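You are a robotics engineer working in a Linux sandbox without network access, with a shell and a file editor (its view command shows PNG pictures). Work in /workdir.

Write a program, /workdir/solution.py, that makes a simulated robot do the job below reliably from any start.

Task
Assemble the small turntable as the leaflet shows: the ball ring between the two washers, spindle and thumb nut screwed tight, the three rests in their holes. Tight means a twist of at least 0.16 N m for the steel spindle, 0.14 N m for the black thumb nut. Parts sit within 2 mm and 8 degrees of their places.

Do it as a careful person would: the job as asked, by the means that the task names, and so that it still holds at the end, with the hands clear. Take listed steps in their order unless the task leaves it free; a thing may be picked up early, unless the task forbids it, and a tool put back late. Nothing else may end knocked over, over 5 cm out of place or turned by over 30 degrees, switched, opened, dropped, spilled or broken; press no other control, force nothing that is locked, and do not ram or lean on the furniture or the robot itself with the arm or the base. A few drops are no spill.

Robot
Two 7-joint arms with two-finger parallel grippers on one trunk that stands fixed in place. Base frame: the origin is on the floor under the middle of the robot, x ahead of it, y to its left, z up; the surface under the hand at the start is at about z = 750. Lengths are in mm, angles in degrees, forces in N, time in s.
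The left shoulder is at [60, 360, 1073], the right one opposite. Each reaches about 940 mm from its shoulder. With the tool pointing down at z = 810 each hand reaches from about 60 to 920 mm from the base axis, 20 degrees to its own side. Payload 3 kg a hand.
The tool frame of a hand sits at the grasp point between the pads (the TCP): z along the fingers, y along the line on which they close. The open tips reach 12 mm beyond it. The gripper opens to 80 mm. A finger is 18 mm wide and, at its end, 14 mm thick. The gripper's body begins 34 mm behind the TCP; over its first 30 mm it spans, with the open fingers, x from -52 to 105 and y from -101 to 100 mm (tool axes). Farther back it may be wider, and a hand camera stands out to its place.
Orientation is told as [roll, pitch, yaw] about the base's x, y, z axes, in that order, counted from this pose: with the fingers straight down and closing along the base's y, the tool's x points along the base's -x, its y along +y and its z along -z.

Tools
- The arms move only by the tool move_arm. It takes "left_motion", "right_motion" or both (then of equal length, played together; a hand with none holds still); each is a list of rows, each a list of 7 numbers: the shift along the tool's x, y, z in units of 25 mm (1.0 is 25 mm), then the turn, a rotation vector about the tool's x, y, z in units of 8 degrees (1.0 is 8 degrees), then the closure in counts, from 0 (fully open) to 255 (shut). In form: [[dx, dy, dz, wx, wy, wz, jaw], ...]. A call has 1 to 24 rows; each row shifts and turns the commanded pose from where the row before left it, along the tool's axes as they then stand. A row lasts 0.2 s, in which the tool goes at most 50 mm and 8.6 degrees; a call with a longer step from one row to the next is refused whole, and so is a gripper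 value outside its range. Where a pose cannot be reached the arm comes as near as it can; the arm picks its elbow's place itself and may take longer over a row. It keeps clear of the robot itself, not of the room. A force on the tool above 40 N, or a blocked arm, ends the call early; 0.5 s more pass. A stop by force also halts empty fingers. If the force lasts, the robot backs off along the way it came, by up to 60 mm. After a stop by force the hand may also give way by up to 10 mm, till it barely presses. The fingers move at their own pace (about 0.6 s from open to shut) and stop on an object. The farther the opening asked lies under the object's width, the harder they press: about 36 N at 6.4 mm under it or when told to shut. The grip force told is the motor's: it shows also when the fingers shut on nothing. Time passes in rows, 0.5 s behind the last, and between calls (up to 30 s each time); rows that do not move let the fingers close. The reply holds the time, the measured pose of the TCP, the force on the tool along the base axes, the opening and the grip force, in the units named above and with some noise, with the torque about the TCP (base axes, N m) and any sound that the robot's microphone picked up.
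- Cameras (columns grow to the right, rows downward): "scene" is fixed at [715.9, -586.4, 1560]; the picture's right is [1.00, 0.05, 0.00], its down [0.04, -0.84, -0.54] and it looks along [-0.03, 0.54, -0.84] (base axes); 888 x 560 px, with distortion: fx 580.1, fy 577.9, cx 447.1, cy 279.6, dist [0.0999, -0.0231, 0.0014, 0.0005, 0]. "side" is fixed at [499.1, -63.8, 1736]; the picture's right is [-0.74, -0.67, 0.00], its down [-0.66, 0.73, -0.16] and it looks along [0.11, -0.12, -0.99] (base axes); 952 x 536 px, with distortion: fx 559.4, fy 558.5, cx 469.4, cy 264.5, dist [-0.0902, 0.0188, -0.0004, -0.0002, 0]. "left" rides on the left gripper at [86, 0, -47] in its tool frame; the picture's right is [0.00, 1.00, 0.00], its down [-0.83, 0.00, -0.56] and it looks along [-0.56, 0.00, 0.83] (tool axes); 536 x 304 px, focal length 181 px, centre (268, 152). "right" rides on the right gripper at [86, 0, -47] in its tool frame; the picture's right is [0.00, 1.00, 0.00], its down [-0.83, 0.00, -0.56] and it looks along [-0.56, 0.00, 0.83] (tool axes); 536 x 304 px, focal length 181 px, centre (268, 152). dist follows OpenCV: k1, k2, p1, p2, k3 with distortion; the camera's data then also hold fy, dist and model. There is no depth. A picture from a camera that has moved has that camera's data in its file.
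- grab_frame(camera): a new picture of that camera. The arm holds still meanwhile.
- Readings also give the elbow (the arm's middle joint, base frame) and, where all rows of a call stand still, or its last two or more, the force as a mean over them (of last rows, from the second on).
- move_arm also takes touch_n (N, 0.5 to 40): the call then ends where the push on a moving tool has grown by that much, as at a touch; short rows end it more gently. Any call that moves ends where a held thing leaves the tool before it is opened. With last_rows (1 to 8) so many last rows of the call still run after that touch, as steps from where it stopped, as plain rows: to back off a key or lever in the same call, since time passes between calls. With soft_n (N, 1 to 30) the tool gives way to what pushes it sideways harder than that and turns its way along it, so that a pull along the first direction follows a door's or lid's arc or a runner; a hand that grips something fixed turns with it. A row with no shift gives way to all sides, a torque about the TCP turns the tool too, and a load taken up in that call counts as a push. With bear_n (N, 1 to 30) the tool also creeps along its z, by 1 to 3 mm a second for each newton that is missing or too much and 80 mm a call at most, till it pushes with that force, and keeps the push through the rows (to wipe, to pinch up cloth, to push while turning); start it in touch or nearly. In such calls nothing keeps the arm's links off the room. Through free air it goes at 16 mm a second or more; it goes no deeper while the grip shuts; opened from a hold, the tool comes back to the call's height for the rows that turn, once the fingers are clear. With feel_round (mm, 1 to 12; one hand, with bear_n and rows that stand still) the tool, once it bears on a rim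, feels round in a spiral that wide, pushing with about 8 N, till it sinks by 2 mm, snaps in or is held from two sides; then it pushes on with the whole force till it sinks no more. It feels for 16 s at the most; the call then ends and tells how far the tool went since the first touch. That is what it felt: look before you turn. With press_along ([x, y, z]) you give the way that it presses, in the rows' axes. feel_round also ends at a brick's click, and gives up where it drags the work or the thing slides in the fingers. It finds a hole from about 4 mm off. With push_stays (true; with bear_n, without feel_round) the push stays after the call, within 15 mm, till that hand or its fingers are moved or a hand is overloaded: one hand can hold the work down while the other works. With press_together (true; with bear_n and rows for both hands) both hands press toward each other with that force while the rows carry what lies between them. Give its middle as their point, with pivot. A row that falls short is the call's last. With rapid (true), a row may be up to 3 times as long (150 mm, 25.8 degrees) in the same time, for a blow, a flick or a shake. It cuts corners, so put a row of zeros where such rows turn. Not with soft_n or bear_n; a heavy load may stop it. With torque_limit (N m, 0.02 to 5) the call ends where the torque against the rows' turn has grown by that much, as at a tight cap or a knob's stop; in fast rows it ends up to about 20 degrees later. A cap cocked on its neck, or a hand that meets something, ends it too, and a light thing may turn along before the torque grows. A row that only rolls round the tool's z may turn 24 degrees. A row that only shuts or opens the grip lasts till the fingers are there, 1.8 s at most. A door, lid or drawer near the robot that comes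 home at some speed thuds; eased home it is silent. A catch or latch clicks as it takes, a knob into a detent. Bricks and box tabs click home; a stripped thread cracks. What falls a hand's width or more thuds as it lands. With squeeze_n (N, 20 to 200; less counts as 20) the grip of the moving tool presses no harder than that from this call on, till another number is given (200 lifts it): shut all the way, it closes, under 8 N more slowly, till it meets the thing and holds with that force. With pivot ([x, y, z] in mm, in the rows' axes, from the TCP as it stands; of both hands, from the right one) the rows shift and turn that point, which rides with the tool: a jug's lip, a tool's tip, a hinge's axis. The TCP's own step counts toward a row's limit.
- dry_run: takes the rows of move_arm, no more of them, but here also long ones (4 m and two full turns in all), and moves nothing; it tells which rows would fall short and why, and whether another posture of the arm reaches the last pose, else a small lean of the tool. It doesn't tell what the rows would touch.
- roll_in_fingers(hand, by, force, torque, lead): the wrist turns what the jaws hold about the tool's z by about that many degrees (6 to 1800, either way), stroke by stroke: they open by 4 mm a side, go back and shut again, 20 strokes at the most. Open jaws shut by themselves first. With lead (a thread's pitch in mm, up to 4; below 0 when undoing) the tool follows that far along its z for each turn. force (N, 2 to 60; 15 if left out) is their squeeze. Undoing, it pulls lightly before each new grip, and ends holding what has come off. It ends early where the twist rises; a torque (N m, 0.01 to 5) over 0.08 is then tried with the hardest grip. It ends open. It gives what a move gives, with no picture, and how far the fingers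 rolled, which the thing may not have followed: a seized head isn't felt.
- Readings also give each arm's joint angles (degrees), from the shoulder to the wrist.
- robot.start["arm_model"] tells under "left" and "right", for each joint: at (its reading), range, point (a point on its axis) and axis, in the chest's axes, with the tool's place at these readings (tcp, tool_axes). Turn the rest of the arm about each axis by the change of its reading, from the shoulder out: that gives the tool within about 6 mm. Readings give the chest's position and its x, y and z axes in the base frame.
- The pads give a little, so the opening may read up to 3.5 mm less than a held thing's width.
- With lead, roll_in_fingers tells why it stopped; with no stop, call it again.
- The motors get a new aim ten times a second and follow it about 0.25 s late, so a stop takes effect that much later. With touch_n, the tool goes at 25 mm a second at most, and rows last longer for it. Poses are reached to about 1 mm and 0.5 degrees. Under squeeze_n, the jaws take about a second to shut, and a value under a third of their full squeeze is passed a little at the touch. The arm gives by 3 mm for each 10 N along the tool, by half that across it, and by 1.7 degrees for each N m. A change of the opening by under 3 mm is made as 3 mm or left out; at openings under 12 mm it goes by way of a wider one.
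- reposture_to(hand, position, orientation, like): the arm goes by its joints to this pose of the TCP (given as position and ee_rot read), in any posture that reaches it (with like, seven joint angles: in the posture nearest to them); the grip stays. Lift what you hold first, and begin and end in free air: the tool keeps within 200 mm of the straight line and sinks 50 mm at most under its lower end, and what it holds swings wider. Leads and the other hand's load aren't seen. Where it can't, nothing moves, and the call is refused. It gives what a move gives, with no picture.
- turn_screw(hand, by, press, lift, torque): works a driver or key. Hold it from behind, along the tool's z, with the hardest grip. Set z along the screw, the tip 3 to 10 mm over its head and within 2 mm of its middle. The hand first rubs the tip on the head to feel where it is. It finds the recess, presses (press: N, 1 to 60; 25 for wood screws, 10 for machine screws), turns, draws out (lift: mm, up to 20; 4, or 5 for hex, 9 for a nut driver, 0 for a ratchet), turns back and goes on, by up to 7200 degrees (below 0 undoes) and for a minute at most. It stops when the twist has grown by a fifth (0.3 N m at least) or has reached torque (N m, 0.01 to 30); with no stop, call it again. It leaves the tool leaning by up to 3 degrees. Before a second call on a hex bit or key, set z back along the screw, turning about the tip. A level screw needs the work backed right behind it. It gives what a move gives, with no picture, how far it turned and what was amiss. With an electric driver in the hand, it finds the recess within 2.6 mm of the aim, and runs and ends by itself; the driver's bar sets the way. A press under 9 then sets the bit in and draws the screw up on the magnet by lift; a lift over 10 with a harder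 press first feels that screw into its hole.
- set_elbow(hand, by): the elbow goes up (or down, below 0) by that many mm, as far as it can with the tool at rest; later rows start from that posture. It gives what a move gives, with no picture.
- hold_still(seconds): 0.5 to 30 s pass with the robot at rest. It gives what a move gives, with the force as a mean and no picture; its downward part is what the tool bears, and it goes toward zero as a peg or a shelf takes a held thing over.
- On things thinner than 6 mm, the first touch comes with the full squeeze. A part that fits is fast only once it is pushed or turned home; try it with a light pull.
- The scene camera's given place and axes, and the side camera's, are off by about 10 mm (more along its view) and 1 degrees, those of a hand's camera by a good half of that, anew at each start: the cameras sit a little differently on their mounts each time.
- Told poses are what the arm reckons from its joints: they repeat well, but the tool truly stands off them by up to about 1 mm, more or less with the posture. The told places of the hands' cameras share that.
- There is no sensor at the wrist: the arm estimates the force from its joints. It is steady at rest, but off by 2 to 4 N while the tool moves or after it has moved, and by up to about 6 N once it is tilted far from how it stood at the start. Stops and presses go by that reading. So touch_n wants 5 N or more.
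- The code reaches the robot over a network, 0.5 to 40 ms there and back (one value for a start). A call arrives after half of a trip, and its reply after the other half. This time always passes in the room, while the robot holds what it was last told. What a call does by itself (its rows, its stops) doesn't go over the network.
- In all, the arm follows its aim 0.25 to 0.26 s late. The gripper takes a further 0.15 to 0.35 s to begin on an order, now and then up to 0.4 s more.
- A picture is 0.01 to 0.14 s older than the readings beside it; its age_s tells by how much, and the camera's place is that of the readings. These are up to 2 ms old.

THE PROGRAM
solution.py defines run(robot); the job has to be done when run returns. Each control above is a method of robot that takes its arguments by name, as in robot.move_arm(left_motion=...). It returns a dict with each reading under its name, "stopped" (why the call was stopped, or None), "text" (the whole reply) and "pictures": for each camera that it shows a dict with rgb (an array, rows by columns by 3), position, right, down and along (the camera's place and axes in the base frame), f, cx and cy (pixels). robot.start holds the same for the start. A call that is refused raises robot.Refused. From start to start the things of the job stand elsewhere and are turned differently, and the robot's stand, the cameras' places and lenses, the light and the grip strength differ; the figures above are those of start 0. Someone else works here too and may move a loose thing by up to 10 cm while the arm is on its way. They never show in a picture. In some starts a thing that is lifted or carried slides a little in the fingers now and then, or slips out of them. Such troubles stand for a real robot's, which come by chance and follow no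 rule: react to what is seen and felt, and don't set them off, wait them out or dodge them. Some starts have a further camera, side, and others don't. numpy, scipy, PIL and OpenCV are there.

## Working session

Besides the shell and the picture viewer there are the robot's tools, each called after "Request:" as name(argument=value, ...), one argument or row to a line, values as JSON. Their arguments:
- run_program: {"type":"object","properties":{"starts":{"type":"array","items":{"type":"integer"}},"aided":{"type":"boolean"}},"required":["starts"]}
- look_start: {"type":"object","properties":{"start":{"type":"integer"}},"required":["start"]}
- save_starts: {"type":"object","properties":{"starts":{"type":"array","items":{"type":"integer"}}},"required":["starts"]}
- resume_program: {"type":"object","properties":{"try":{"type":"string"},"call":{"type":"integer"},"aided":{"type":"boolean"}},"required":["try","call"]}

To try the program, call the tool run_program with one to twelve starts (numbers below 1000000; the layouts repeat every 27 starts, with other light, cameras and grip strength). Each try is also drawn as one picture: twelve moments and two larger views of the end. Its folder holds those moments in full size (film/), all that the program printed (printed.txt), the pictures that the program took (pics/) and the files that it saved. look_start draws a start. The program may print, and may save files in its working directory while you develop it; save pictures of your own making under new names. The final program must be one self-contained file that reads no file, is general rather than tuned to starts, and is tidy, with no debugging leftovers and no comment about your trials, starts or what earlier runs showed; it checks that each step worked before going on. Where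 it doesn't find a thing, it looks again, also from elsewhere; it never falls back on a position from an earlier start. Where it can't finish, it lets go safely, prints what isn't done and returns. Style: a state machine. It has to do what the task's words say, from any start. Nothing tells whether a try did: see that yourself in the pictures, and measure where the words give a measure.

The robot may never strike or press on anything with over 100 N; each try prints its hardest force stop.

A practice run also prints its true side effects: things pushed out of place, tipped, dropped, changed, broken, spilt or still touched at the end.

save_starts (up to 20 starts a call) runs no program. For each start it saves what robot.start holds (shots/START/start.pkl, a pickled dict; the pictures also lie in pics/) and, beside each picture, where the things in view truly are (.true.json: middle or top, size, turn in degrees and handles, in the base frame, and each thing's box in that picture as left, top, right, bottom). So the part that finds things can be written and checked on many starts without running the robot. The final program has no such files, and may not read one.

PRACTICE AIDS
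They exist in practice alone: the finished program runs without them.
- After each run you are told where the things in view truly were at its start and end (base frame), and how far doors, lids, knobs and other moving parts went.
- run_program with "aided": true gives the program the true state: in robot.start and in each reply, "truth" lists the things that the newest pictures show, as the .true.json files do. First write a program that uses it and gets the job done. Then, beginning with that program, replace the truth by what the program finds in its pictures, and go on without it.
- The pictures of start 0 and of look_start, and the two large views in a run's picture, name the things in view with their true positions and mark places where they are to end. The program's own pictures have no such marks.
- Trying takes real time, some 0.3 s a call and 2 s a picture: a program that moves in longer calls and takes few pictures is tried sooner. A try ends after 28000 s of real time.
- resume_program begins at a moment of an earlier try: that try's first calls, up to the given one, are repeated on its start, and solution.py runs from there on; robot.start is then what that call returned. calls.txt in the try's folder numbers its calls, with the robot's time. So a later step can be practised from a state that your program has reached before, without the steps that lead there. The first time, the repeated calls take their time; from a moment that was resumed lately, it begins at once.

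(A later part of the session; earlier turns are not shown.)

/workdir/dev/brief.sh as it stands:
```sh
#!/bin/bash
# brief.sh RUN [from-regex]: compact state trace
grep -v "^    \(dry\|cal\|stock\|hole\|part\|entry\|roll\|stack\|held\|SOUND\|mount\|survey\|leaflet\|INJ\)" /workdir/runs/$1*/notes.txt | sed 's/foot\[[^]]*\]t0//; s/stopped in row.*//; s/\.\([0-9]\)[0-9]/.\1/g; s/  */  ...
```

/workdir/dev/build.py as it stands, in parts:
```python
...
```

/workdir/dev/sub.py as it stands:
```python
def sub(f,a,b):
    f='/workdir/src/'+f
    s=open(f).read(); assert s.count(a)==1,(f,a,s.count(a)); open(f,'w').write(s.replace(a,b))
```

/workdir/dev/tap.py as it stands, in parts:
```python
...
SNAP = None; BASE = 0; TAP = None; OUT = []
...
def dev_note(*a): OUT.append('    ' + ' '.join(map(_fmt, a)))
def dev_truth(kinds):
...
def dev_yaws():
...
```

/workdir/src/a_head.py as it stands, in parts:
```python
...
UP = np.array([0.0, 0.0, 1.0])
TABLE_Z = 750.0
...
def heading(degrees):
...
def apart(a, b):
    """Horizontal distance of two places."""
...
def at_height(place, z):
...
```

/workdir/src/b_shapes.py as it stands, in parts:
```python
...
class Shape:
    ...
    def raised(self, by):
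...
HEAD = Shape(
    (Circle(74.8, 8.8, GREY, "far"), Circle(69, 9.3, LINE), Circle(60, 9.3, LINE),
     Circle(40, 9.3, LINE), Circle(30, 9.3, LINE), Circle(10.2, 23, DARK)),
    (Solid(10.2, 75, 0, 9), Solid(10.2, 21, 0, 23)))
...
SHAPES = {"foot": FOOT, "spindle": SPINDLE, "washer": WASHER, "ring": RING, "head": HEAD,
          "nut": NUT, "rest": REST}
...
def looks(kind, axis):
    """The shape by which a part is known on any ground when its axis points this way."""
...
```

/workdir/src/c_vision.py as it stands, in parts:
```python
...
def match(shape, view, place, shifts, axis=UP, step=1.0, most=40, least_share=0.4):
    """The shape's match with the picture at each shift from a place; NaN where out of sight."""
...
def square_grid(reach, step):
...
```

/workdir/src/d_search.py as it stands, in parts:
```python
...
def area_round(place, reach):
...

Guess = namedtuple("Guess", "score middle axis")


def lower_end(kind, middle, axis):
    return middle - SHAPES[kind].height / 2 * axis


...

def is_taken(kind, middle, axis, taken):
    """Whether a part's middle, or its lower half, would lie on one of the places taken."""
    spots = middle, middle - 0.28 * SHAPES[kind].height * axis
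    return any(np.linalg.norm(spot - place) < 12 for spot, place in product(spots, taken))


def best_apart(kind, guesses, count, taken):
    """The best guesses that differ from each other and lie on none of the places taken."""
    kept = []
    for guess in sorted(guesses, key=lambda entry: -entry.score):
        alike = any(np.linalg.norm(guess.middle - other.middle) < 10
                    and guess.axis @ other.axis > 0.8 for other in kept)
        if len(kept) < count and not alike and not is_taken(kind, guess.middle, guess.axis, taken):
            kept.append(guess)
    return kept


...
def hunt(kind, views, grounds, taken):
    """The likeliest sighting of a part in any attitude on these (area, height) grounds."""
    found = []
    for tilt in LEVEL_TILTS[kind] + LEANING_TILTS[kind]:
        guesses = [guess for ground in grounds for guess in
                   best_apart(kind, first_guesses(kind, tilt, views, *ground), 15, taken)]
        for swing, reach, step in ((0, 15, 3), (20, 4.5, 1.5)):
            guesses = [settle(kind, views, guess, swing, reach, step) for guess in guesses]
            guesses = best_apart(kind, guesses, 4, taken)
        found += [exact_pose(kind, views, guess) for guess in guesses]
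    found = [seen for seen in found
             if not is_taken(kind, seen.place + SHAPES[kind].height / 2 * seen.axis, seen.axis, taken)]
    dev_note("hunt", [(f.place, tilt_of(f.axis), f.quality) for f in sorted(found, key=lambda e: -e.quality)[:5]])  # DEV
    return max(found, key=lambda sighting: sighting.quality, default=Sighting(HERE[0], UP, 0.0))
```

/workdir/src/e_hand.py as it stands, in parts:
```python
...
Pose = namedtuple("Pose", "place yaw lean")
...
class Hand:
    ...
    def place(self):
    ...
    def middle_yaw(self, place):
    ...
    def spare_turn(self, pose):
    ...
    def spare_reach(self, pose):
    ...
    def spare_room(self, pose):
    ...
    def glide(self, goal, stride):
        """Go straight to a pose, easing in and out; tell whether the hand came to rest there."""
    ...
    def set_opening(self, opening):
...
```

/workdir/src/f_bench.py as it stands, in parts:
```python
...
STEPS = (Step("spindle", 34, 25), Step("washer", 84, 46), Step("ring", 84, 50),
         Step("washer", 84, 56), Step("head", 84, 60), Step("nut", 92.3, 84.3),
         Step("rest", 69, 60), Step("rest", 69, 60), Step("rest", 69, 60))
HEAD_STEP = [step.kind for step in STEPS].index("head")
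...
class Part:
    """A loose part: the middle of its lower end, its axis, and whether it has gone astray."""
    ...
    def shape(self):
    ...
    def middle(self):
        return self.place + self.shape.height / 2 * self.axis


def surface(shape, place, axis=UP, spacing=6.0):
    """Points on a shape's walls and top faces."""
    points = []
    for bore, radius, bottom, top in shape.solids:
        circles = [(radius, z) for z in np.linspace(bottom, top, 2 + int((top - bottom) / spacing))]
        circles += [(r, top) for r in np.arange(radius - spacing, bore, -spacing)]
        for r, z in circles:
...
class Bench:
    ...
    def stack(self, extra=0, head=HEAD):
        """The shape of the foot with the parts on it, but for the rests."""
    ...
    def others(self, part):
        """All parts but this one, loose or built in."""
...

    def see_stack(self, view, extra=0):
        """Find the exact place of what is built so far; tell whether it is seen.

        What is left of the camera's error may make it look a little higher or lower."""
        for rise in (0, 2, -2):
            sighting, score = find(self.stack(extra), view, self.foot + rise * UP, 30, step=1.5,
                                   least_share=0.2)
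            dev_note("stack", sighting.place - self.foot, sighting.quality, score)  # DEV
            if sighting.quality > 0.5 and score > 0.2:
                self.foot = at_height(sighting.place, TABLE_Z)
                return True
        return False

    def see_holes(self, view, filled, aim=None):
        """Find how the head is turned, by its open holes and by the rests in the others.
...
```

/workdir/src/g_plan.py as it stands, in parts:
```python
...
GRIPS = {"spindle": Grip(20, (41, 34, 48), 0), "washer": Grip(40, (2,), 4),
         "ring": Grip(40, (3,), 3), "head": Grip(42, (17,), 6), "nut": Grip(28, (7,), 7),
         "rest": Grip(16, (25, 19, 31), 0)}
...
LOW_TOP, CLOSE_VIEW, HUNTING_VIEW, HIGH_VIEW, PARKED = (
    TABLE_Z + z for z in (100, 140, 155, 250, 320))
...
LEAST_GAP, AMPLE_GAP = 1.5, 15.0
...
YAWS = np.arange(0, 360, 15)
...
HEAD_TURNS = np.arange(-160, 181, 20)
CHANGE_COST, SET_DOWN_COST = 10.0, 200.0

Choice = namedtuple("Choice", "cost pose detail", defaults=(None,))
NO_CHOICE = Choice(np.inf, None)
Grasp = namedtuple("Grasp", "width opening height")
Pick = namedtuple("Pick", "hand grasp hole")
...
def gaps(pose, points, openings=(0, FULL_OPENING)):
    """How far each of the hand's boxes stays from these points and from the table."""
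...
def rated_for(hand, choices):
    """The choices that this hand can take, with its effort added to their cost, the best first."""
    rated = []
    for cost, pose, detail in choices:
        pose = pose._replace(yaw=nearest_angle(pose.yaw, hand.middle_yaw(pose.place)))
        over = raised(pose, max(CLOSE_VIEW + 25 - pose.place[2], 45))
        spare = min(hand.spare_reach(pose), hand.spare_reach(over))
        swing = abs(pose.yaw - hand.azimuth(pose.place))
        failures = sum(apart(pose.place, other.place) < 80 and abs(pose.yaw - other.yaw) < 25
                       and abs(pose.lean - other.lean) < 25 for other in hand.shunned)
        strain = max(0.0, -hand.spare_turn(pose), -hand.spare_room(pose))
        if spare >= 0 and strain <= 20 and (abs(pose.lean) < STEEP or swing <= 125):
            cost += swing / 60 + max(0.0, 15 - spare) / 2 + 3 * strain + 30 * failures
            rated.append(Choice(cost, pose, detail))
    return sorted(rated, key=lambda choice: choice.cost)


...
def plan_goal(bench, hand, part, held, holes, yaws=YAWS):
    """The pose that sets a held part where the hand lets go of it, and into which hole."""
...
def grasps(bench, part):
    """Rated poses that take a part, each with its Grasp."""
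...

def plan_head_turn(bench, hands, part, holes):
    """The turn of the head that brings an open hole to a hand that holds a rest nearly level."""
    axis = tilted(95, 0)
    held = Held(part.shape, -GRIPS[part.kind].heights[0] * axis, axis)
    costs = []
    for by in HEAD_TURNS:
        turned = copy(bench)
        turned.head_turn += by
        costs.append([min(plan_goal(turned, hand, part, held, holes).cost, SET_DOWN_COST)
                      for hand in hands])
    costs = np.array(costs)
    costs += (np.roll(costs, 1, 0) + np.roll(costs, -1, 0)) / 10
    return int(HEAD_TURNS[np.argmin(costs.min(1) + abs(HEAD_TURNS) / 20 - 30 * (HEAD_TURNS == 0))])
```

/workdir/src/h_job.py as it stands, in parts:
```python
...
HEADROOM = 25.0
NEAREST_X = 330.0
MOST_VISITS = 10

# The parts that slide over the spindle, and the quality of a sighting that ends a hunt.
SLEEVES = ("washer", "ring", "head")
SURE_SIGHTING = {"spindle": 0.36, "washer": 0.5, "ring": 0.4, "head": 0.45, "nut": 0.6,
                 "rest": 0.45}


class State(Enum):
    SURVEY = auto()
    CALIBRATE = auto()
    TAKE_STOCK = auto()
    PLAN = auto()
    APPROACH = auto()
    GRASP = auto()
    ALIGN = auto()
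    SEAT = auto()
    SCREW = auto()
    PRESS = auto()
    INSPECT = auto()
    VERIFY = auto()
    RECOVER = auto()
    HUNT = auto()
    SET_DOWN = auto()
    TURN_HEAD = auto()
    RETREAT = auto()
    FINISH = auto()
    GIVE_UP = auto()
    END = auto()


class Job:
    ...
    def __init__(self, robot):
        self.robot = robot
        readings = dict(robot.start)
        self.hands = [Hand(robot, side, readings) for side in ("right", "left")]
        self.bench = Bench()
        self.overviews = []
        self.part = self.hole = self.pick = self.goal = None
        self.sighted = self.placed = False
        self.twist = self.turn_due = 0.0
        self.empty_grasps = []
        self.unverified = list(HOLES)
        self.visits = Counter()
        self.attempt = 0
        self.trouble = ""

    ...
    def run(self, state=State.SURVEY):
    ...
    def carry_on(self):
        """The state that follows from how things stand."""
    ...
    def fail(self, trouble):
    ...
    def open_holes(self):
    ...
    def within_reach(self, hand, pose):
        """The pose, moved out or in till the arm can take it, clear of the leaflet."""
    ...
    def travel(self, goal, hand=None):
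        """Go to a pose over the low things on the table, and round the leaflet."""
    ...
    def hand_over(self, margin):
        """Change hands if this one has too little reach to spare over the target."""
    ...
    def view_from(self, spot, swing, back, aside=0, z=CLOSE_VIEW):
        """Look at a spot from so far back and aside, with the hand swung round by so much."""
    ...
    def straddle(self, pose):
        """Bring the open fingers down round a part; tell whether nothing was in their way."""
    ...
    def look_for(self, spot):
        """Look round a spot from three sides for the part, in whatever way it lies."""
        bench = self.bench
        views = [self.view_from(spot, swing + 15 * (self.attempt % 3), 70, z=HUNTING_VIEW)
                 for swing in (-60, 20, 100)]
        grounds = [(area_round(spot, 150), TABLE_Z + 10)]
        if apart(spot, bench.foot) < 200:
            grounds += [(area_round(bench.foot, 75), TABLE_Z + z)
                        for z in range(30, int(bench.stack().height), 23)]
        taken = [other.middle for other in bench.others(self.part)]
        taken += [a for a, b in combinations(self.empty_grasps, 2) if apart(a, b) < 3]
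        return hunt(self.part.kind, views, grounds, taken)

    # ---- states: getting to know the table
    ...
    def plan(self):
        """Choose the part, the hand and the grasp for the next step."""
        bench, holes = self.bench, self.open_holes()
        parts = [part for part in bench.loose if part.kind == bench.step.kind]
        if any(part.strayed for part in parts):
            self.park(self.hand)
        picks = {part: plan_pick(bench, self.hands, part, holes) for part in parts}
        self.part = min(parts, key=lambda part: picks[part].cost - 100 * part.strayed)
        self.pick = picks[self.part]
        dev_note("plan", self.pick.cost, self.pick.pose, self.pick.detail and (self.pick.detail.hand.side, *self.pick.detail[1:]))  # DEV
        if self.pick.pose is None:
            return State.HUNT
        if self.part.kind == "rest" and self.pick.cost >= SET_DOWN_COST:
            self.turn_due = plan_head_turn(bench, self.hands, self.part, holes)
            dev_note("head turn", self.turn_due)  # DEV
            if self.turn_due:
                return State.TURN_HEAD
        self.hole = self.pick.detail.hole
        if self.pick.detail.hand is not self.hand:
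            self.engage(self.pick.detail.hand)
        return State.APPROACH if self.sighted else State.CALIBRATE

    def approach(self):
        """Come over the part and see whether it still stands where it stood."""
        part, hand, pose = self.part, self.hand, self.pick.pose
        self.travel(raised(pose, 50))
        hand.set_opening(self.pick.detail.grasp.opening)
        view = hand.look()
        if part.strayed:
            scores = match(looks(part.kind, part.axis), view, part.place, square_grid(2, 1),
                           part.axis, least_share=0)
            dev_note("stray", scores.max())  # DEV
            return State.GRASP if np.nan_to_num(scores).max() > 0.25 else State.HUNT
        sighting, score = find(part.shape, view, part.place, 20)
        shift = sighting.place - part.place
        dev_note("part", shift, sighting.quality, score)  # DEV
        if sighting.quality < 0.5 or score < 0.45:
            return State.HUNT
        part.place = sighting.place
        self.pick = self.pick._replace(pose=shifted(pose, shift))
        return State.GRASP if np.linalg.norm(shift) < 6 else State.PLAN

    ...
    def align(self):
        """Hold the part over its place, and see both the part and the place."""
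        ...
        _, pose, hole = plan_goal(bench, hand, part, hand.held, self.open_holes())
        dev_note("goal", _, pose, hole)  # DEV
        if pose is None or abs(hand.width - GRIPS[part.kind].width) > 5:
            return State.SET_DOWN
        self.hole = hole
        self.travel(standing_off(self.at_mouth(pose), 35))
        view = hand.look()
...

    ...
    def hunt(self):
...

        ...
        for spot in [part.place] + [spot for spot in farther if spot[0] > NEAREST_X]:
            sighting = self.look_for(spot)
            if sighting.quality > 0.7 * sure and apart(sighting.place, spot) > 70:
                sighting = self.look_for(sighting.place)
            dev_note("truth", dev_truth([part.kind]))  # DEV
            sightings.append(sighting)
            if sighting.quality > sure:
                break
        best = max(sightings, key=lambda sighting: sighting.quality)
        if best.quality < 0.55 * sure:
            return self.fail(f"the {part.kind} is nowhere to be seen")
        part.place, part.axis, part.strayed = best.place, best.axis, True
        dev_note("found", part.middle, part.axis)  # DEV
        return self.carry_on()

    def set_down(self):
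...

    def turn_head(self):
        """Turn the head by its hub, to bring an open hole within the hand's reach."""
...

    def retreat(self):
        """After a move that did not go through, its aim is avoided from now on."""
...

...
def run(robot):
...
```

```bash
cd /workdir && python - <<'EOF'
exec(open('dev/sub.py').read())
# a Sighting's middle, for tidiness
sub('d_search.py','''    found = [seen for seen in found
             if not is_taken(kind, seen.place + SHAPES[kind].height / 2 * seen.axis, seen.axis, taken)]
''','''    found = [seen for seen in found if not is_taken(kind, seen.place, seen.axis, taken)]
''')
sub('d_search.py','''def is_taken(kind, middle, axis, taken):
    """Whether a part's middle, or its lower half, would lie on one of the places taken."""
    spots = middle, middle - 0.28 * SHAPES[kind].height * axis
''','''def is_taken(kind, place, axis, taken):
    """Whether a part's middle, or that of its lower half, would lie on a place that is taken."""
    spots = [place + share * SHAPES[kind].height * axis for share in (0.22, 0.5)]
''')
sub('d_search.py','''    return any(np.linalg.norm(spot - place) < 12 for spot, place in product(spots, taken))
''','''    return any(np.linalg.norm(spot - other) < 12 for spot, other in product(spots, taken))
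''')
sub('d_search.py','''        if len(kept) < count and not alike and not is_taken(kind, guess.middle, guess.axis, taken):
''','''        if len(kept) < count and not alike and not is_taken(
                kind, lower_end(kind, guess.middle, guess.axis), guess.axis, taken):
''')
sub('g_plan.py','30 * failures\n','30 * failures ** 2\n')
sub('f_bench.py','''        return self.place + self.shape.height / 2 * self.axis

''','''        return self.place + self.shape.height / 2 * self.axis

    def shown_by(self, view):
        """How well a view shows the part where it is thought to be; NaN if out of sight."""
        scores = match(looks(self.kind, self.axis), view, self.place, square_grid(2, 1), self.axis,
                       least_share=0.1)
        return np.fmax.reduce(scores)

''')
sub('f_bench.py','''    def see_stack(self, view, extra=0):''','''    def see_stray(self, part, views, spot, ruled_out=()):
        """The likeliest sighting of a part round a spot, on the table or on what is built."""
        grounds = [(area_round(spot, 150), TABLE_Z + 10)]
        if apart(spot, self.foot) < 200:
            grounds += [(area_round(self.foot, 75), TABLE_Z + z)
                        for z in range(30, int(self.stack().height), 23)]
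        taken = [other.middle for other in self.others(part)]
        return hunt(part.kind, views, grounds, [*taken, *ruled_out])

    def see_neighbours(self, part, views):
        """Follow the loose parts that a falling part has knocked from their places."""
        for other in self.loose:
            near = other is not part and apart(other.middle, part.middle) < 130
            if near and np.fmax.reduce([other.shown_by(view) for view in views]) < 0.45:
                seen = self.see_stray(other, views, other.place)
                dev_note("neighbour", other.kind, seen.place, seen.quality)  # DEV
                if seen.quality > SURE_SIGHTING[other.kind]:
                    other.place, other.axis, other.strayed = seen.place, seen.axis, True

    def see_stack(self, view, extra=0):''')
sub('h_job.py','''# The parts that slide over the spindle, and the quality of a sighting that ends a hunt.
SLEEVES = ("washer", "ring", "head")
SURE_SIGHTING = {"spindle": 0.36, "washer": 0.5, "ring": 0.4, "head": 0.45, "nut": 0.6,
                 "rest": 0.45}
''','''# The parts that slide over the spindle.
SLEEVES = ("washer", "ring", "head")
''')
sub('d_search.py','''Guess = namedtuple("Guess", "score middle axis")
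''','''Guess = namedtuple("Guess", "score middle axis")

# The quality of a sighting that ends a hunt.
SURE_SIGHTING = {"spindle": 0.36, "washer": 0.5, "ring": 0.4, "head": 0.45, "nut": 0.6,
                 "rest": 0.45}
''')
sub('h_job.py','''        """Look round a spot from three sides for the part, in whatever way it lies."""
        bench = self.bench
        views = [self.view_from(spot, swing + 15 * (self.attempt % 3), 70, z=HUNTING_VIEW)
                 for swing in (-60, 20, 100)]
        grounds = [(area_round(spot, 150), TABLE_Z + 10)]
        if apart(spot, bench.foot) < 200:
            grounds += [(area_round(bench.foot, 75), TABLE_Z + z)
                        for z in range(30, int(bench.stack().height), 23)]
        taken = [other.middle for other in bench.others(self.part)]
        taken += [a for a, b in combinations(self.empty_grasps, 2) if apart(a, b) < 3]
        return hunt(self.part.kind, views, grounds, taken)
''','''        """Look round a spot from three sides for the part; tell its sighting and the views."""
        views = [self.view_from(spot, swing + 15 * (self.attempt % 3), 70, z=HUNTING_VIEW)
                 for swing in (-60, 20, 100)]
        ruled_out = [a for a, b in combinations(self.empty_grasps, 2) if apart(a, b) < 3]
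        return self.bench.see_stray(self.part, views, spot, ruled_out), views
''')
sub('h_job.py','''            sighting = self.look_for(spot)
            if sighting.quality > 0.7 * sure and apart(sighting.place, spot) > 70:
                sighting = self.look_for(sighting.place)
            dev_note("truth", dev_truth([part.kind]))  # DEV
            sightings.append(sighting)
            if sighting.quality > sure:
                break
        best = max(sightings, key=lambda sighting: sighting.quality)
''','''            sighting, views = self.look_for(spot)
            if sighting.quality > 0.7 * sure and apart(sighting.place, spot) > 70:
                sighting, views = self.look_for(sighting.place)
            dev_note("truth", dev_truth([part.kind]))  # DEV
            sightings.append((sighting, views))
            if sighting.quality > sure:
                break
        best, views = max(sightings, key=lambda entry: entry[0].quality)
''')
sub('h_job.py','''        dev_note("found", part.middle, part.axis)  # DEV
''','''        dev_note("found", part.middle, part.axis)  # DEV
        self.bench.see_neighbours(part, views)
''')
sub('h_job.py','''            scores = match(looks(part.kind, part.axis), view, part.place, square_grid(2, 1),
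                           part.axis, least_share=0)
            dev_note("stray", scores.max())  # DEV
            return State.GRASP if np.nan_to_num(scores).max() > 0.25 else State.HUNT
''','''            dev_note("stray", part.shown_by(view))  # DEV
            return State.GRASP if part.shown_by(view) > 0.25 else State.HUNT
''')
sub('h_job.py','''        dev_note("goal", _, pose, hole)  # DEV
        if pose is None or abs(hand.width - GRIPS[part.kind].width) > 5:
            return State.SET_DOWN
''','''        if pose is None and self.pick.cost < SET_DOWN_COST:
            # What the arm reaches depends on the way it comes; it comes best from over the foot.
            over = Pose(at_height(bench.foot, HUNTING_VIEW + 35), hand.middle_yaw(bench.foot), 0)
            self.travel(self.within_reach(hand, over))
            _, pose, hole = plan_goal(bench, hand, part, hand.held, self.open_holes())
        dev_note("goal", _, pose, hole)  # DEV
        if pose is None or abs(hand.width - GRIPS[part.kind].width) > 5:
            hand.shunned.append(self.pick.pose)
            return State.SET_DOWN
''')
# sliding the stack
sub('g_plan.py','''def plan_head_turn(''','''def plan_slide(bench, hands, part):
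    """The slide of the turntable over the table that best clears a part lying under its head."""
    points = np.vstack([bench.holder, bench.leaflet]
                       + [surface(other.shape, other.place, other.axis) for other in bench.loose])

    def room(slide):
        return min(np.linalg.norm((points - bench.foot - slide)[:, :2], axis=1).min(), HEAD.radius)

    def in_reach(slide):
        over = Pose(at_height(bench.foot + slide, CLOSE_VIEW), 0, 0)
        return over.place[0] > NEAREST_X + HEAD.radius and any(
            min(hand.spare_reach(over), hand.spare_room(over)) > 10 for hand in hands)

    slides = [length * heading(angle) for length in (45, 70, 95) for angle in YAWS]
    slides = [slide for slide in slides if in_reach(slide)
              and all(room(share * slide) >= room(0) for share in (0.25, 0.5, 0.75, 1))]
    return max([0 * UP] + slides, key=lambda slide: min(
        apart(bench.foot + slide, part.middle), CLEAR_OF_HEAD) - np.linalg.norm(slide) / 4)


def plan_head_turn(''')
sub('h_job.py','NEAREST_X = 330.0\n','')
sub('g_plan.py','''CHANGE_COST, SET_DOWN_COST = 10.0, 200.0
''','''CHANGE_COST, SET_DOWN_COST = 10.0, 200.0

# The hands stay ahead of this x; a part this far from the foot can be taken in any way.
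NEAREST_X, CLEAR_OF_HEAD = 330.0, 150.0
''')
sub('h_job.py','''        if self.pick.pose is None:
            return State.HUNT
        if self.part.kind == "rest" and self.pick.cost >= SET_DOWN_COST:
            self.turn_due = plan_head_turn(bench, self.hands, self.part, holes)
            dev_note("head turn", self.turn_due)  # DEV
            if self.turn_due:
                return State.TURN_HEAD
''','''        self.turn_due, self.slide_due = 0, 0 * UP
        if self.pick.pose is None:
            if bench.done > HEAD_STEP and self.part.middle[2] < TABLE_Z + STEPS[HEAD_STEP].seat:
                self.slide_due = plan_slide(bench, self.hands, self.part)
            dev_note("slide", self.slide_due)  # DEV
            return State.MOVE_HEAD if self.slide_due.any() else State.HUNT
        if self.part.kind == "rest" and self.pick.cost >= SET_DOWN_COST:
            self.turn_due = plan_head_turn(bench, self.hands, self.part, holes)
            dev_note("head turn", self.turn_due)  # DEV
            if self.turn_due:
                return State.MOVE_HEAD
''')
sub('h_job.py','    TURN_HEAD = auto()','    MOVE_HEAD = auto()')
sub('h_job.py','''        self.twist = self.turn_due = 0.0
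''','''        self.twist = self.turn_due = 0.0
        self.slide_due = np.zeros(3)
''')
s=open('src/h_job.py').read()
a=s.index('    def turn_head(self):');b=s.index('    def retreat(self):')
s=s[:a]+'''    def move_head(self):
        """Take the head by its hub: to turn an open hole toward the hand, or to slide the whole
        turntable away from a part that lies under the head."""
        self.hole = None
        if self.hand_over(margin=5):
            return self.carry_on()
        hand, bench, by, slide = self.hand, self.bench, self.turn_due, self.slide_due
        grips = grasps(bench, Part("head", bench.foot + STEPS[HEAD_STEP].seat * UP))
        for _, pose, (_, opening, _) in rated_for(hand, grips):
            moved = Pose(pose.place + slide, pose.yaw + by, pose.lean)
            if (pose.lean == 0 and min(hand.spare_turn(moved), hand.spare_reach(moved)) >= 0
                    and gaps(moved, bench.leaflet).min() > LEAST_GAP):
                break
        else:
            return self.fail("the head cannot be reached to move it")
        self.travel(raised(pose, 45))
        hand.set_opening(opening)
        if self.straddle(pose):
            hand.set_opening(0)
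            dev_note("hub", hand.width, dev_yaws())  # DEV
            hand.glide(moved._replace(place=hand.place + slide), stride=10)
            bench.foot = bench.foot + at_height(hand.place - pose.place, 0)
            bench.head_turn += hand.pose.yaw - pose.yaw
            hand.set_opening(opening)
        view = self.view_from(bench.foot, 0, 40)
        dev_note("turned", dev_yaws())  # DEV
        if not bench.see_stack(view):
            return State.SURVEY
        bench.see_holes(view, bench.filled)
        return State.HUNT if slide.any() else self.carry_on()

'''+s[b:]
open('src/h_job.py','w').write(s)
EOF
python dev/build.py; awk 'length>100 && !/# DEV/' src/*.py; grep -n "TURN_HEAD\|turn_head" -r src dev/*.py | head; cat dev/x_from.py; grep -n "^#4[4-7][0-9] " runs/042_start2005/notes.txt | cut -c1-60
```

```text
2045 lines

def mk_job(robot, foot, holder, spindle, leaflet, mount, side='right'):
    job = Job(robot); b = job.bench; b.foot = np.array([*foot, 750.]); m = np.array([*holder[:2], 750.])
    yaw = min((apart(holder_places(m, y)[0], spindle), y) for y in holder[2] + np.arange(0, 360, 90))[1]
    parts = [Part(k, p) for (k, *_), p in zip(HOLDER, holder_places(m, yaw))]
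    half = HOLDER_SIZE / 2
    top = box_corners(np.linspace(-half[0], half[0], 24), np.linspace(-half[1], half[1], 37), [16]) @ turn(yaw * UP).T + m
    b.holder = np.vstack([top] + [surface(PEG, at_height(p.place, 750)) for p in parts if p.kind in ('washer', 'ring')])
    b.spots = [at_height(p, 750) for p in [b.foot] + [p.place for p in parts]]
    L = np.array([*leaflet[:2], 750.]); ly = min(leaflet[2] + np.arange(0, 360, 90), key=lambda y: abs((y + 90 - bearing(L - b.foot) + 180) % 360 - 180))
    sh = box_corners(np.linspace(-.5, .5, 36), np.linspace(0, 1, 25), [0]); b.leaflet = leaflet_sheet(L - 67 * heading(ly + 90), ly, sh[:, 0], sh[:, 1])
    job.hands.sort(key=lambda h: h.side != side); job.hand.mount[:] = mount; job.sighted = True
    return job, parts
316:#445 t1192 7 rest PLAN foot[701, -12, 767]t0 rest[851, -
318:#446 t1205 7 rest APPROACH 
320:#450 t1221 7 rest GRASP foot[701, -12, 767]t0 rest[851, 
322:#455 t1229 7 rest ALIGN 
329:#459 t1235 7 rest SEAT foot[701, -12, 767]t0 rest[738, 2
332:#469 t1250 7 rest INSPECT foot[701, -12, 767]t0 rest[738
337:#472 t1253 8 rest PLAN foot[701, -12, 767]t0 rest[738, 2
339:#474 t1260 8 rest HUNT 
```

```bash
cd /workdir && python dev/build.py resume 042_start2005 472; grep -n "^#[0-9]* .* HUNT" runs/042_start2003/notes.txt runs/042_start2007/notes.txt runs/042_start2004/notes.txt | cut -c1-80 | awk -F'[:# ]+' '{print $1,$3,$5,$6}' | awk '{k=$1" "$3} k!=p{print} {p=k}'
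```

```text
/workdir/runs/042_start2005 PLAN
2046 lines
runs/042_start2003/notes.txt 33 0 spindle
runs/042_start2003/notes.txt 186 2 ring
runs/042_start2007/notes.txt 25 0 spindle
runs/042_start2007/notes.txt 136 1 washer
runs/042_start2007/notes.txt 437 3 washer
runs/042_start2004/notes.txt 27 0 spindle
```

Request:
resume_program(
  try="042_start2005",
  call=472,
  aided=true,
)

```text
start 2005: the program ran to its end; ended at 1388 s after 61 calls; force stops 0; side effects: none; picture: runs/043_start2005/film.png
truly, at the start (base frame, mm): iron turntable foot middle [701.0, -11.0, 767.0], turned 32.0 degrees; steel washer middle [752.0, -240.0, 776.0], turned -23.0 degrees; brass ball ring middle [806.0, -115.0, 777.0], turned -23.0 degrees; steel washer middle [779.0, -178.0, 776.0], turned -23.0 degrees; turntable head middle [561.0, -129.0, 761.0], turned -52.0 degrees; red pot rest middle [851.0, -197.0, 777.0], turned -23.0 degrees; red pot rest middle [833.0, -240.0, 777.0], turned -23.0 degrees; red pot rest middle [815.0, -282.0, 777.0], turned -23.0 degrees; steel spindle middle [878.0, -135.0, 791.0], turned 157.0 degrees; black thumb nut middle [460.0, -28.0, 755.0], turned -55.0 degrees; small turntable leaflet middle [788.0, 193.0, 883.0], turned -49.0 degrees
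truly, at the end (base frame, mm): iron turntable foot middle [680.0, 68.0, 767.0], turned 31.0 degrees; steel washer middle [681.0, 68.0, 798.0], turned -104.0 degrees; brass ball ring middle [681.0, 68.0, 803.0], turned -14.0 degrees; steel washer middle [681.0, 68.0, 808.0], turned -14.0 degrees; turntable head middle [680.0, 68.0, 821.0], turned -46.0 degrees; red pot rest middle [716.0, 103.0, 830.0], turned 11.0 degrees; red pot rest middle [693.0, 20.0, 830.0], turned 140.0 degrees; red pot rest middle [632.0, 82.0, 830.0], turned -8.0 degrees; steel spindle middle [680.0, 68.0, 809.0], turned -90.0 degrees; black thumb nut middle [680.0, 68.0, 840.0], turned -76.0 degrees; door middle [511.0, 935.0, 999.0], turned to 0.0 degrees (shut 0.0, open 100.0); door lever middle [715.0, 731.0, 1021.0], turned to -0.0 degrees (shut 0.0, open 40.0)
truly, parts that move: door lever turns from 0 (shut) to 40 (open) degrees: -0 at the start, -0 to -0 on the way, -0 at the end; door turns from 0 (shut) to 100 (open) degrees: 0 at the start, 0 to 0 on the way, 0 at the end
The turntable is assembled.
```

```bash
cd /workdir && cat > dev/x_one.py <<'EOF'
class Stop(Exception): pass
def experiment(job):
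    global HOOK
    d = job.bench.done
    def HOOK(job, state):
        if job.bench.done > d: raise Stop
    try: job.run(State[SNAP[0]])
    except Stop: print('step done')
EOF
W=150 dev/brief.sh 043 | head -24; python dev/build.py resume 042_start2003 186 dev/x_one.py
```

```text
#472 t1253 8 rest PLAN rest[738, 20, 830]t0 rest[710, -81, 758]t90 rest[653, 5, 830]t0
 plan inf None None
 slide [-24.5 91.7 0. ]
#474 t1259 8 rest MOVE_HEAD 
 hub 40.9 foot[701. -12. 767.]y30.0 head[701. -12. 822.]y-48.0 spindle[701. -12. 809.]y-90.0 nut[701. -12. 840.]y-76.0
 MOVED foot ([701. -12. 767.] 30.0) [680. 68. 767.] 31.0
 turned foot[680. 68. 767.]y31.0 head[680. 69. 821.]y-46.0 spindle[680. 68. 809.]y-90.0 nut[680. 68. 840.]y-76.0
#485 t1298 8 rest HUNT 
 hunt (([729.0 -73.5 757.8] 90.0 0.7) ([728.7 -73. 758.0] 90.0 0.7) ([689.7 -88.1 757.7] 90.0 0.5) ([724.3 110.7 794.5] 7.6 0.2) ([691.0 -78.1 754.5] 
 truth rest[716, 103, 830]t0 rest[710, -81, 758]t90 rest[632, 82, 830]t0
 found [710.3 -80.6 757.8] [-0.9 -0.3 0. ]
#491 t1309 8 rest PLAN rest[716, 103, 830]t0 rest[710, -81, 758]t90 rest[632, 82, 830]t0
 plan 104.9 ([705.6 -82.4 766.8] 50.8 22) (right (16 32.0 25) 2)
#496 t1323 8 rest APPROACH 
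 stray 0.8
#500 t1338 8 rest GRASP rest[716, 103, 830]t0 rest[710, -81, 758]t90 rest[632, 82, 830]t0
 grasp [ 0.5 -0.1 0.2] 14.8 26.7
#504 t1344 8 rest ALIGN 
 goal 37.8 ([695.2 11.0 834.8 ] -75.0 -67.9) 2
#512 t1355 8 rest SEAT rest[716, 103, 830]t0 rest[711, -47, 874]t0 rest[632, 82, 830]t0
 seat True [ 0.1 0.2 -0.6] (-2.1 3.2 10.8) None
#520 t1368 8 rest INSPECT rest[716, 103, 830]t0 rest[693, 20, 830]t0 rest[632, 82, 830]t0
 inspect [0.3 0.0 0.0] 0.8 0.9
#525 t1376 9 - VERIFY 
/workdir/runs/042_start2003 HUNT
2054 lines
```

Request:
resume_program(
  try="042_start2003",
  call=186,
  aided=true,
)

```text
start 2003: the program ran to its end; ended at 667 s after 98 calls; force stops 0; side effects: none; picture: runs/044_start2003/film.png
truly, at the start (base frame, mm): iron turntable foot middle [567.0, -22.0, 767.0], turned 138.0 degrees; steel washer middle [681.0, -111.0, 776.0], turned -61.0 degrees; brass ball ring middle [801.0, -46.0, 777.0], turned -61.0 degrees; steel washer middle [741.0, -78.0, 776.0], turned -61.0 degrees; turntable head middle [515.0, 215.0, 761.0], turned 117.0 degrees; red pot rest middle [785.0, -138.0, 777.0], turned -61.0 degrees; red pot rest middle [745.0, -160.0, 777.0], turned -61.0 degrees; red pot rest middle [705.0, -183.0, 777.0], turned -61.0 degrees; steel spindle middle [845.0, -106.0, 791.0], turned 119.0 degrees; black thumb nut middle [407.0, 91.0, 755.0], turned 115.0 degrees; small turntable leaflet middle [803.0, 306.0, 883.0], turned -37.0 degrees; parts holder middle [759.0, -112.0, 763.0], turned -61.0 degrees
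truly, at the end (base frame, mm): iron turntable foot middle [565.0, -26.0, 767.0], turned 133.0 degrees; steel washer middle [681.0, -111.0, 776.0], turned -61.0 degrees; brass ball ring middle [565.0, -26.0, 803.0], turned 90.0 degrees; steel washer middle [564.0, -25.0, 798.0], turned -45.0 degrees; turntable head middle [515.0, 215.0, 761.0], turned 117.0 degrees; red pot rest middle [785.0, -138.0, 777.0], turned -61.0 degrees; red pot rest middle [745.0, -161.0, 777.0], turned -61.0 degrees; red pot rest middle [705.0, -183.0, 777.0], turned -61.0 degrees; steel spindle middle [565.0, -26.0, 809.0], turned -48.0 degrees; black thumb nut middle [407.0, 91.0, 755.0], turned 115.0 degrees; parts holder middle [759.0, -112.0, 763.0], turned -61.0 degrees; small turntable leaflet middle [803.0, 306.0, 883.0], turned -37.0 degrees
step done
```

```bash
cd /workdir && W=150 dev/brief.sh 044 | head -40; python dev/build.py resume 042_start2007 136 dev/x_one.py
```

```text
#186 t449 2 ring HUNT 
 hunt (([ 682.6 -107.5 758.5] 0.0 0.3) ([567.7 -21.4 763.7] 17.9 0.1) ([563.8 -37.1 776.5] 41.9 0.1) ([577.1 -32.9 782.4] 0.0 0.1) ([564.4 -25.7 827.8
 hunt (([804.9 -7.5 768.9 ] 90.0 0.4) ([802.3 -2.2 769.0] 90.0 0.4) ([525.6 51.1 801.7 ] 23.9 0.2) ([534.1 -15.6 840.7] 29.4 0.2) ([530.7 19.6 752.0] 
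 truth ring[803, -5, 769]t90
 hunt (([801.9 -2.5 768.8] 90.0 0.4) ([804.6 -7.9 768.8] 90.0 0.4) ([803.1 -2.6 768.9] 90.0 0.3) ([802.7 -1.8 762.2] 0.0 0.2) ([802.8 -2.0 762.5] 0.0 
 truth ring[803, -5, 769]t90
 found [803.2 -5.2 768.8] [ 0.4 -0.9 -0. ]
#207 t509 2 ring PLAN ring[803, -5, 769]t90
 plan 329.6 ([804.1 -7.1 776.9] -64.4 22) (left (40 56.0 3) None)
#209 t520 2 ring CALIBRATE 
#218 t537 2 ring PLAN ring[803, -5, 769]t90
 plan 319.6 ([804.1 -7.1 776.9] -64.4 22) (left (40 56.0 3) None)
#221 t547 2 ring APPROACH 
 stray 0.9
#226 t556 2 ring GRASP ring[803, -5, 769]t90
 grasp [-0.8 0.1 0.6] 37.9 36.6
#230 t563 2 ring ALIGN 
 goal inf None None
#230 t563 2 ring SET_DOWN 
#236 t577 2 ring HUNT 
 hunt (([657.8 83.7 768.7] 90.0 0.4) ([663.6 82.0 768.7] 90.0 0.4) ([693.4 -57.0 769.3] 39.9 0.3) ([540.9 32.5 762.5 ] 90.0 0.2) ([576.0 -27.7 773.0] 
 truth ring[660, 84, 769]t90
 found [660.7 82.9 768.7] [ 0.9 -0.2 -0. ]
#244 t595 2 ring PLAN ring[660, 84, 769]t90
 plan 72.0 ([658.7 83.4 772.8] -195.3 22) (left (40 56.0 3) None)
#252 t610 2 ring APPROACH 
 stray 0.9
#257 t623 2 ring GRASP ring[660, 84, 769]t90
 grasp [-0.4 0.5 -0.1] 38.1 37.2
#261 t630 2 ring ALIGN 
 goal 52.3 ([564.0 -30.7 814.3] -105.0 -68.2) None
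#268 t640 2 ring SEAT ring[547, -95, 872]t0
 seat 13.9
#274 t650 2 ring PRESS 
 press 0.1 24.0 [-0.1 -0.2 0.1 ] 
#281 t664 2 ring INSPECT ring[565, -26, 803]t0
#284 t667 3 washer PLAN washer[681, -111, 776]t0 washer[564, -25, 798]t0
/workdir/runs/042_start2007 HUNT
2054 lines
```

Request:
resume_program(
  try="042_start2007",
  call=136,
  aided=true,
)

```text
start 2007: the program ran to its end; ended at 596 s after 96 calls; force stops 0; side effects: none; picture: runs/045_start2007/film.png
truly, at the start (base frame, mm): iron turntable foot middle [677.0, 127.0, 767.0], turned -144.0 degrees; steel washer middle [666.0, -106.0, 776.0], turned -47.0 degrees; brass ball ring middle [765.0, -13.0, 777.0], turned -47.0 degrees; steel washer middle [716.0, -60.0, 776.0], turned -47.0 degrees; turntable head middle [482.0, 202.0, 761.0], turned -138.0 degrees; red pot rest middle [773.0, -107.0, 777.0], turned -47.0 degrees; red pot rest middle [740.0, -138.0, 777.0], turned -47.0 degrees; red pot rest middle [706.0, -170.0, 777.0], turned -47.0 degrees; steel spindle middle [823.0, -61.0, 791.0], turned 133.0 degrees; black thumb nut middle [586.0, -30.0, 755.0], turned -82.0 degrees; small turntable leaflet middle [818.0, 321.0, 883.0], turned -56.0 degrees; parts holder middle [742.0, -87.0, 763.0], turned -47.0 degrees
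truly, at the end (base frame, mm): iron turntable foot middle [675.0, 127.0, 767.0], turned -144.0 degrees; steel washer middle [675.0, 127.0, 798.0], turned 132.0 degrees; brass ball ring middle [765.0, -13.0, 777.0], turned -47.0 degrees; steel washer middle [716.0, -60.0, 776.0], turned -47.0 degrees; turntable head middle [482.0, 202.0, 761.0], turned -138.0 degrees; red pot rest middle [773.0, -107.0, 777.0], turned -47.0 degrees; red pot rest middle [740.0, -138.0, 777.0], turned -47.0 degrees; red pot rest middle [706.0, -170.0, 777.0], turned -47.0 degrees; steel spindle middle [675.0, 127.0, 809.0], turned -82.0 degrees; black thumb nut middle [586.0, -30.0, 755.0], turned -82.0 degrees; small turntable leaflet middle [818.0, 321.0, 883.0], turned -56.0 degrees; parts holder middle [742.0, -87.0, 763.0], turned -47.0 degrees
step done
```

```bash
cd /workdir && W=150 dev/brief.sh 045 | head -40
```

```text
#136 t368 1 washer HUNT 
 hunt (([675.4 128.4 793. ] 0.0 0.3) ([761.1 -8.2 762.7] 39.9 0.3) ([675.4 128.4 793.0] 0.0 0.3) ([770.9 -12.1 757.6] 0.0 0.2) ([737.2 14.0 765.4] 38.
 truth washer[689, 7, 770]t90 washer[716, -60, 776]t0
 hunt (([772.4 -11.1 757.9] 45.7 0.2) ([955.4 262.5 757.7] 30.9 0.2) ([993.7 280.0 766.2 ] 32.3 0.2) ([745.7 14.8 771.8] 83.9 0.2) ([756.9 19.7 771.1]
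 truth washer[689, 7, 770]t90 washer[716, -60, 776]t0
 hunt (([635.7 159.5 741.7] 35.6 0.2) ([688.8 360.5 762.7 ] 114.0 0.2) ([630.2 175.4 758.0] 44.2 0.2) ([691.2 344.3 772.5] 69.6 0.2) ([703.2 363.7 795
 truth washer[689, 7, 770]t90 washer[716, -60, 776]t0
 hunt (([692.0 361.9 753.0] 39.3 0.3) ([693.6 372.5 777.4] 37.7 0.2) ([489.2 132.5 757.2] 39.1 0.2) ([660.6 193.4 751.7] 42.2 0.2) ([720.2 336.1 759.9
 truth washer[689, 7, 770]t90 washer[716, -60, 776]t0
 hunt (([651.8 86.5 839.3] 90.0 0.2) ([622.1 155.1 746.1] 44.7 0.2) ([662.9 145.6 788.8 ] 0.0 0.2) ([639.7 160.3 810.6] 31.3 0.1) ([616.3 150.5 755.3]
 truth washer[689, 7, 770]t90 washer[716, -60, 776]t0
 hunt (([691.2 9.3 769.5 ] 90.0 0.5) ([688.0 6.9 769.4] 90.0 0.5) ([751.5 168.1 780.3] 35.1 0.4) ([589.7 181.0 846.0] 18.5 0.2) ([709.3 -53.7 760.2] 2
 hunt (([691.5 9.2 769.6] 90.0 0.5) ([688.2 6.8 769.6] 90.0 0.5) ([761.0 -10.3 759.2] 45.4 0.2) ([674.8 127.8 792.8] 0.0 0.2) ([709.4 -48.7 781.2] 80.
 truth washer[689, 7, 770]t90 washer[716, -60, 776]t0
 found [689.9 8.0 769.6] [-0.8 -0.6 0. ]
#189 t519 1 washer PLAN washer[689, 7, 770]t90 washer[716, -60, 776]t0
 plan 81.6 ([691.3 9.1 781.6] 36.5 22) (left (40 56.0 2) None)
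#200 t534 1 washer APPROACH 
 stray 0.7
#204 t549 1 washer GRASP washer[689, 7, 770]t90 washer[716, -60, 776]t0
 grasp [ 0. -0.9 0.9] 37.9 22.6
#209 t557 1 washer ALIGN 
 goal 49.8 ([668.8 117.0 810.7] -120.0 -67.8) None
#216 t569 1 washer SEAT washer[640, 67, 871]t179 washer[716, -60, 776]t0
 seat 12.4
#222 t579 1 washer PRESS 
 press 0.8 24.0 [-0.0 0.0 0.8 ] 
#229 t594 1 washer INSPECT washer[675, 127, 798]t180 washer[716, -60, 776]t0
#232 t596 2 ring PLAN ring[765, -13, 777]t0
```

```bash
cd /workdir && python dev/build.py resume 042_start2004 27 dev/x_one.py
```

```text
/workdir/runs/042_start2004 HUNT
2054 lines
```

Request:
resume_program(
  try="042_start2004",
  call=27,
  aided=true,
)

```text
start 2004: the program ran to its end; ended at 497 s after 83 calls; force stops 0; side effects: none; picture: runs/046_start2004/film.png
truly, at the start (base frame, mm): iron turntable foot middle [567.0, -35.0, 767.0], turned -48.0 degrees; steel washer middle [724.0, -140.0, 776.0], turned -21.0 degrees; brass ball ring middle [772.0, -12.0, 777.0], turned -21.0 degrees; steel washer middle [748.0, -76.0, 776.0], turned -21.0 degrees; turntable head middle [534.0, 232.0, 761.0], turned 180.0 degrees; red pot rest middle [821.0, -93.0, 777.0], turned -21.0 degrees; red pot rest middle [805.0, -136.0, 777.0], turned -21.0 degrees; red pot rest middle [788.0, -179.0, 777.0], turned -21.0 degrees; steel spindle middle [845.0, -29.0, 791.0], turned 159.0 degrees; black thumb nut middle [455.0, 25.0, 755.0], turned 132.0 degrees; small turntable leaflet middle [904.0, 229.0, 883.0], turned -36.0 degrees; parts holder middle [784.0, -89.0, 763.0], turned -21.0 degrees
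truly, at the end (base frame, mm): iron turntable foot middle [567.0, -35.0, 767.0], turned -48.0 degrees; steel washer middle [724.0, -140.0, 776.0], turned -21.0 degrees; brass ball ring middle [772.0, -12.0, 777.0], turned -21.0 degrees; steel washer middle [748.0, -76.0, 776.0], turned -21.0 degrees; turntable head middle [534.0, 232.0, 761.0], turned 180.0 degrees; red pot rest middle [821.0, -93.0, 777.0], turned -21.0 degrees; red pot rest middle [805.0, -136.0, 777.0], turned -21.0 degrees; red pot rest middle [788.0, -179.0, 777.0], turned -21.0 degrees; steel spindle middle [870.0, -79.0, 774.0], turned -107.0 degrees; black thumb nut middle [455.0, 25.0, 755.0], turned 132.0 degrees
Not finished: HUNT was tried 10 times. Still to fit: spindle, washer, ring, washer, head, nut, rest, rest, rest.
```

```bash
cd /workdir && W=110 dev/brief.sh 046 | head -50; python dev/build.py resume 042_start2001 27 dev/x_one.py
```

```text
#27 t56 0 spindle HUNT 
 hunt (([858.4 -56.1 795.4] 128.8 0.3) ([860.6 -61.1 789.9] 127.8 0.1) ([854.6 -49.4 752.3] 29.0 0.1) ([872.1 
 truth spindle[870, -79, 774]t129
 found [869.3 -80.3 774.1] [ 0.3 -0.7 -0.6]
#34 t68 0 spindle PLAN spindle[870, -79, 774]t129
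 plan inf None None
 slide [0. 0. 0.]
#35 t94 0 spindle HUNT 
 hunt (([858.7 -55.7 794.9] 128.6 0.4) ([853.1 -50.3 751.1] 29.0 0.2) ([858.0 -51.9 788.1] 127.1 0.2) ([925.2 
 truth spindle[870, -79, 774]t129
 found [869.5 -80. 773.7] [ 0.3 -0.7 -0.6]
#41 t111 0 spindle PLAN spindle[870, -79, 774]t129
 plan inf None None
 slide [0. 0. 0.]
#43 t139 0 spindle HUNT 
 hunt (([858.9 -56.1 795.7] 129.1 0.4) ([767.7 13.0 734.4 ] 29.0 0.3) ([866.1 -57.3 741.5] 21.6 0.1) ([858.4 -
 truth spindle[870, -79, 774]t129
 found [869.9 -80.0 774.2] [ 0.3 -0.7 -0.6]
#49 t156 0 spindle PLAN spindle[870, -79, 774]t129
 plan inf None None
 slide [0. 0. 0.]
#51 t185 0 spindle HUNT 
 hunt (([859.6 -55.4 794.9] 127.8 0.4) ([859.6 -55.4 794.8] 127.6 0.3) ([765.6 15.5 732. ] 29.0 0.2) ([861.6 -
 truth spindle[870, -79, 774]t129
 found [870.3 -80.1 774.1] [ 0.3 -0.7 -0.6]
#58 t203 0 spindle PLAN spindle[870, -79, 774]t129
 plan inf None None
 slide [0. 0. 0.]
#59 t228 0 spindle HUNT 
 hunt (([859.2 -55.5 796.0] 128.8 0.4) ([853.0 -50.3 752.1] 29.0 0.2) ([930.1 72.5 743.3 ] 29.0 0.1) ([880.0 -
 truth spindle[870, -79, 774]t129
 found [870.2 -79.6 774.7] [ 0.3 -0.7 -0.6]
#66 t246 0 spindle PLAN spindle[870, -79, 774]t129
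 plan inf None None
 slide [0. 0. 0.]
#68 t273 0 spindle HUNT 
 hunt (([859.4 -55.8 796.1 ] 129.0 0.3) ([913.6 68.6 749.8] 29.0 0.2) ([872.8 -51.2 743.2] 29.0 0.1) ([863.0 -
 truth spindle[870, -79, 774]t129
 found [870.3 -79.8 774.7 ] [ 0.3 -0.7 -0.6]
#74 t291 0 spindle PLAN spindle[870, -79, 774]t129
 plan inf None None
 slide [0. 0. 0.]
#76 t319 0 spindle HUNT 
 hunt (([859.3 -55.8 796.0] 128.4 0.4) ([859.5 -55.6 795.7] 128.2 0.3) ([766.1 15.2 732.0] 29.0 0.2) ([859.6 -
 truth spindle[870, -79, 774]t129
 found [870.2 -80.1 774.9] [ 0.3 -0.7 -0.6]
#83 t336 0 spindle PLAN spindle[870, -79, 774]t129
 plan inf None None
 slide [0. 0. 0.]
#84 t361 0 spindle HUNT 
/workdir/runs/042_start2001 HUNT
2054 lines
```

Request:
resume_program(
  try="042_start2001",
  call=27,
  aided=true,
)

```text
start 2001: the program ran to its end; ended at 458 s after 87 calls; force stops 0; side effects: none; picture: runs/047_start2001/film.png
truly, at the start (base frame, mm): iron turntable foot middle [535.0, 29.0, 767.0], turned -20.0 degrees; steel washer middle [659.0, -72.0, 776.0], turned -80.0 degrees; brass ball ring middle [793.0, -48.0, 777.0], turned -80.0 degrees; steel washer middle [726.0, -60.0, 776.0], turned -80.0 degrees; turntable head middle [586.0, 228.0, 761.0], turned -42.0 degrees; red pot rest middle [749.0, -131.0, 777.0], turned -80.0 degrees; red pot rest middle [703.0, -139.0, 777.0], turned -80.0 degrees; red pot rest middle [658.0, -147.0, 777.0], turned -80.0 degrees; steel spindle middle [816.0, -119.0, 791.0], turned 100.0 degrees; black thumb nut middle [408.0, 69.0, 755.0], turned 58.0 degrees; parts holder middle [732.0, -97.0, 763.0], turned -80.0 degrees; small turntable leaflet middle [846.0, 301.0, 883.0], turned -46.0 degrees
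truly, at the end (base frame, mm): iron turntable foot middle [533.0, 29.0, 767.0], turned -23.0 degrees; steel washer middle [659.0, -72.0, 776.0], turned -80.0 degrees; brass ball ring middle [793.0, -48.0, 777.0], turned -80.0 degrees; steel washer middle [729.0, -61.0, 778.0], turned -88.0 degrees; turntable head middle [586.0, 228.0, 761.0], turned -42.0 degrees; red pot rest middle [759.0, -153.0, 774.0], turned -155.0 degrees; red pot rest middle [703.0, -139.0, 777.0], turned -80.0 degrees; red pot rest middle [658.0, -147.0, 777.0], turned -80.0 degrees; steel spindle middle [533.0, 29.0, 809.0], turned 170.0 degrees; black thumb nut middle [408.0, 69.0, 755.0], turned 58.0 degrees; parts holder middle [732.0, -97.0, 763.0], turned -80.0 degrees; small turntable leaflet middle [846.0, 301.0, 883.0], turned -46.0 degrees
The spindle is tight: the twist rose to 0.28 N m.
step done
```

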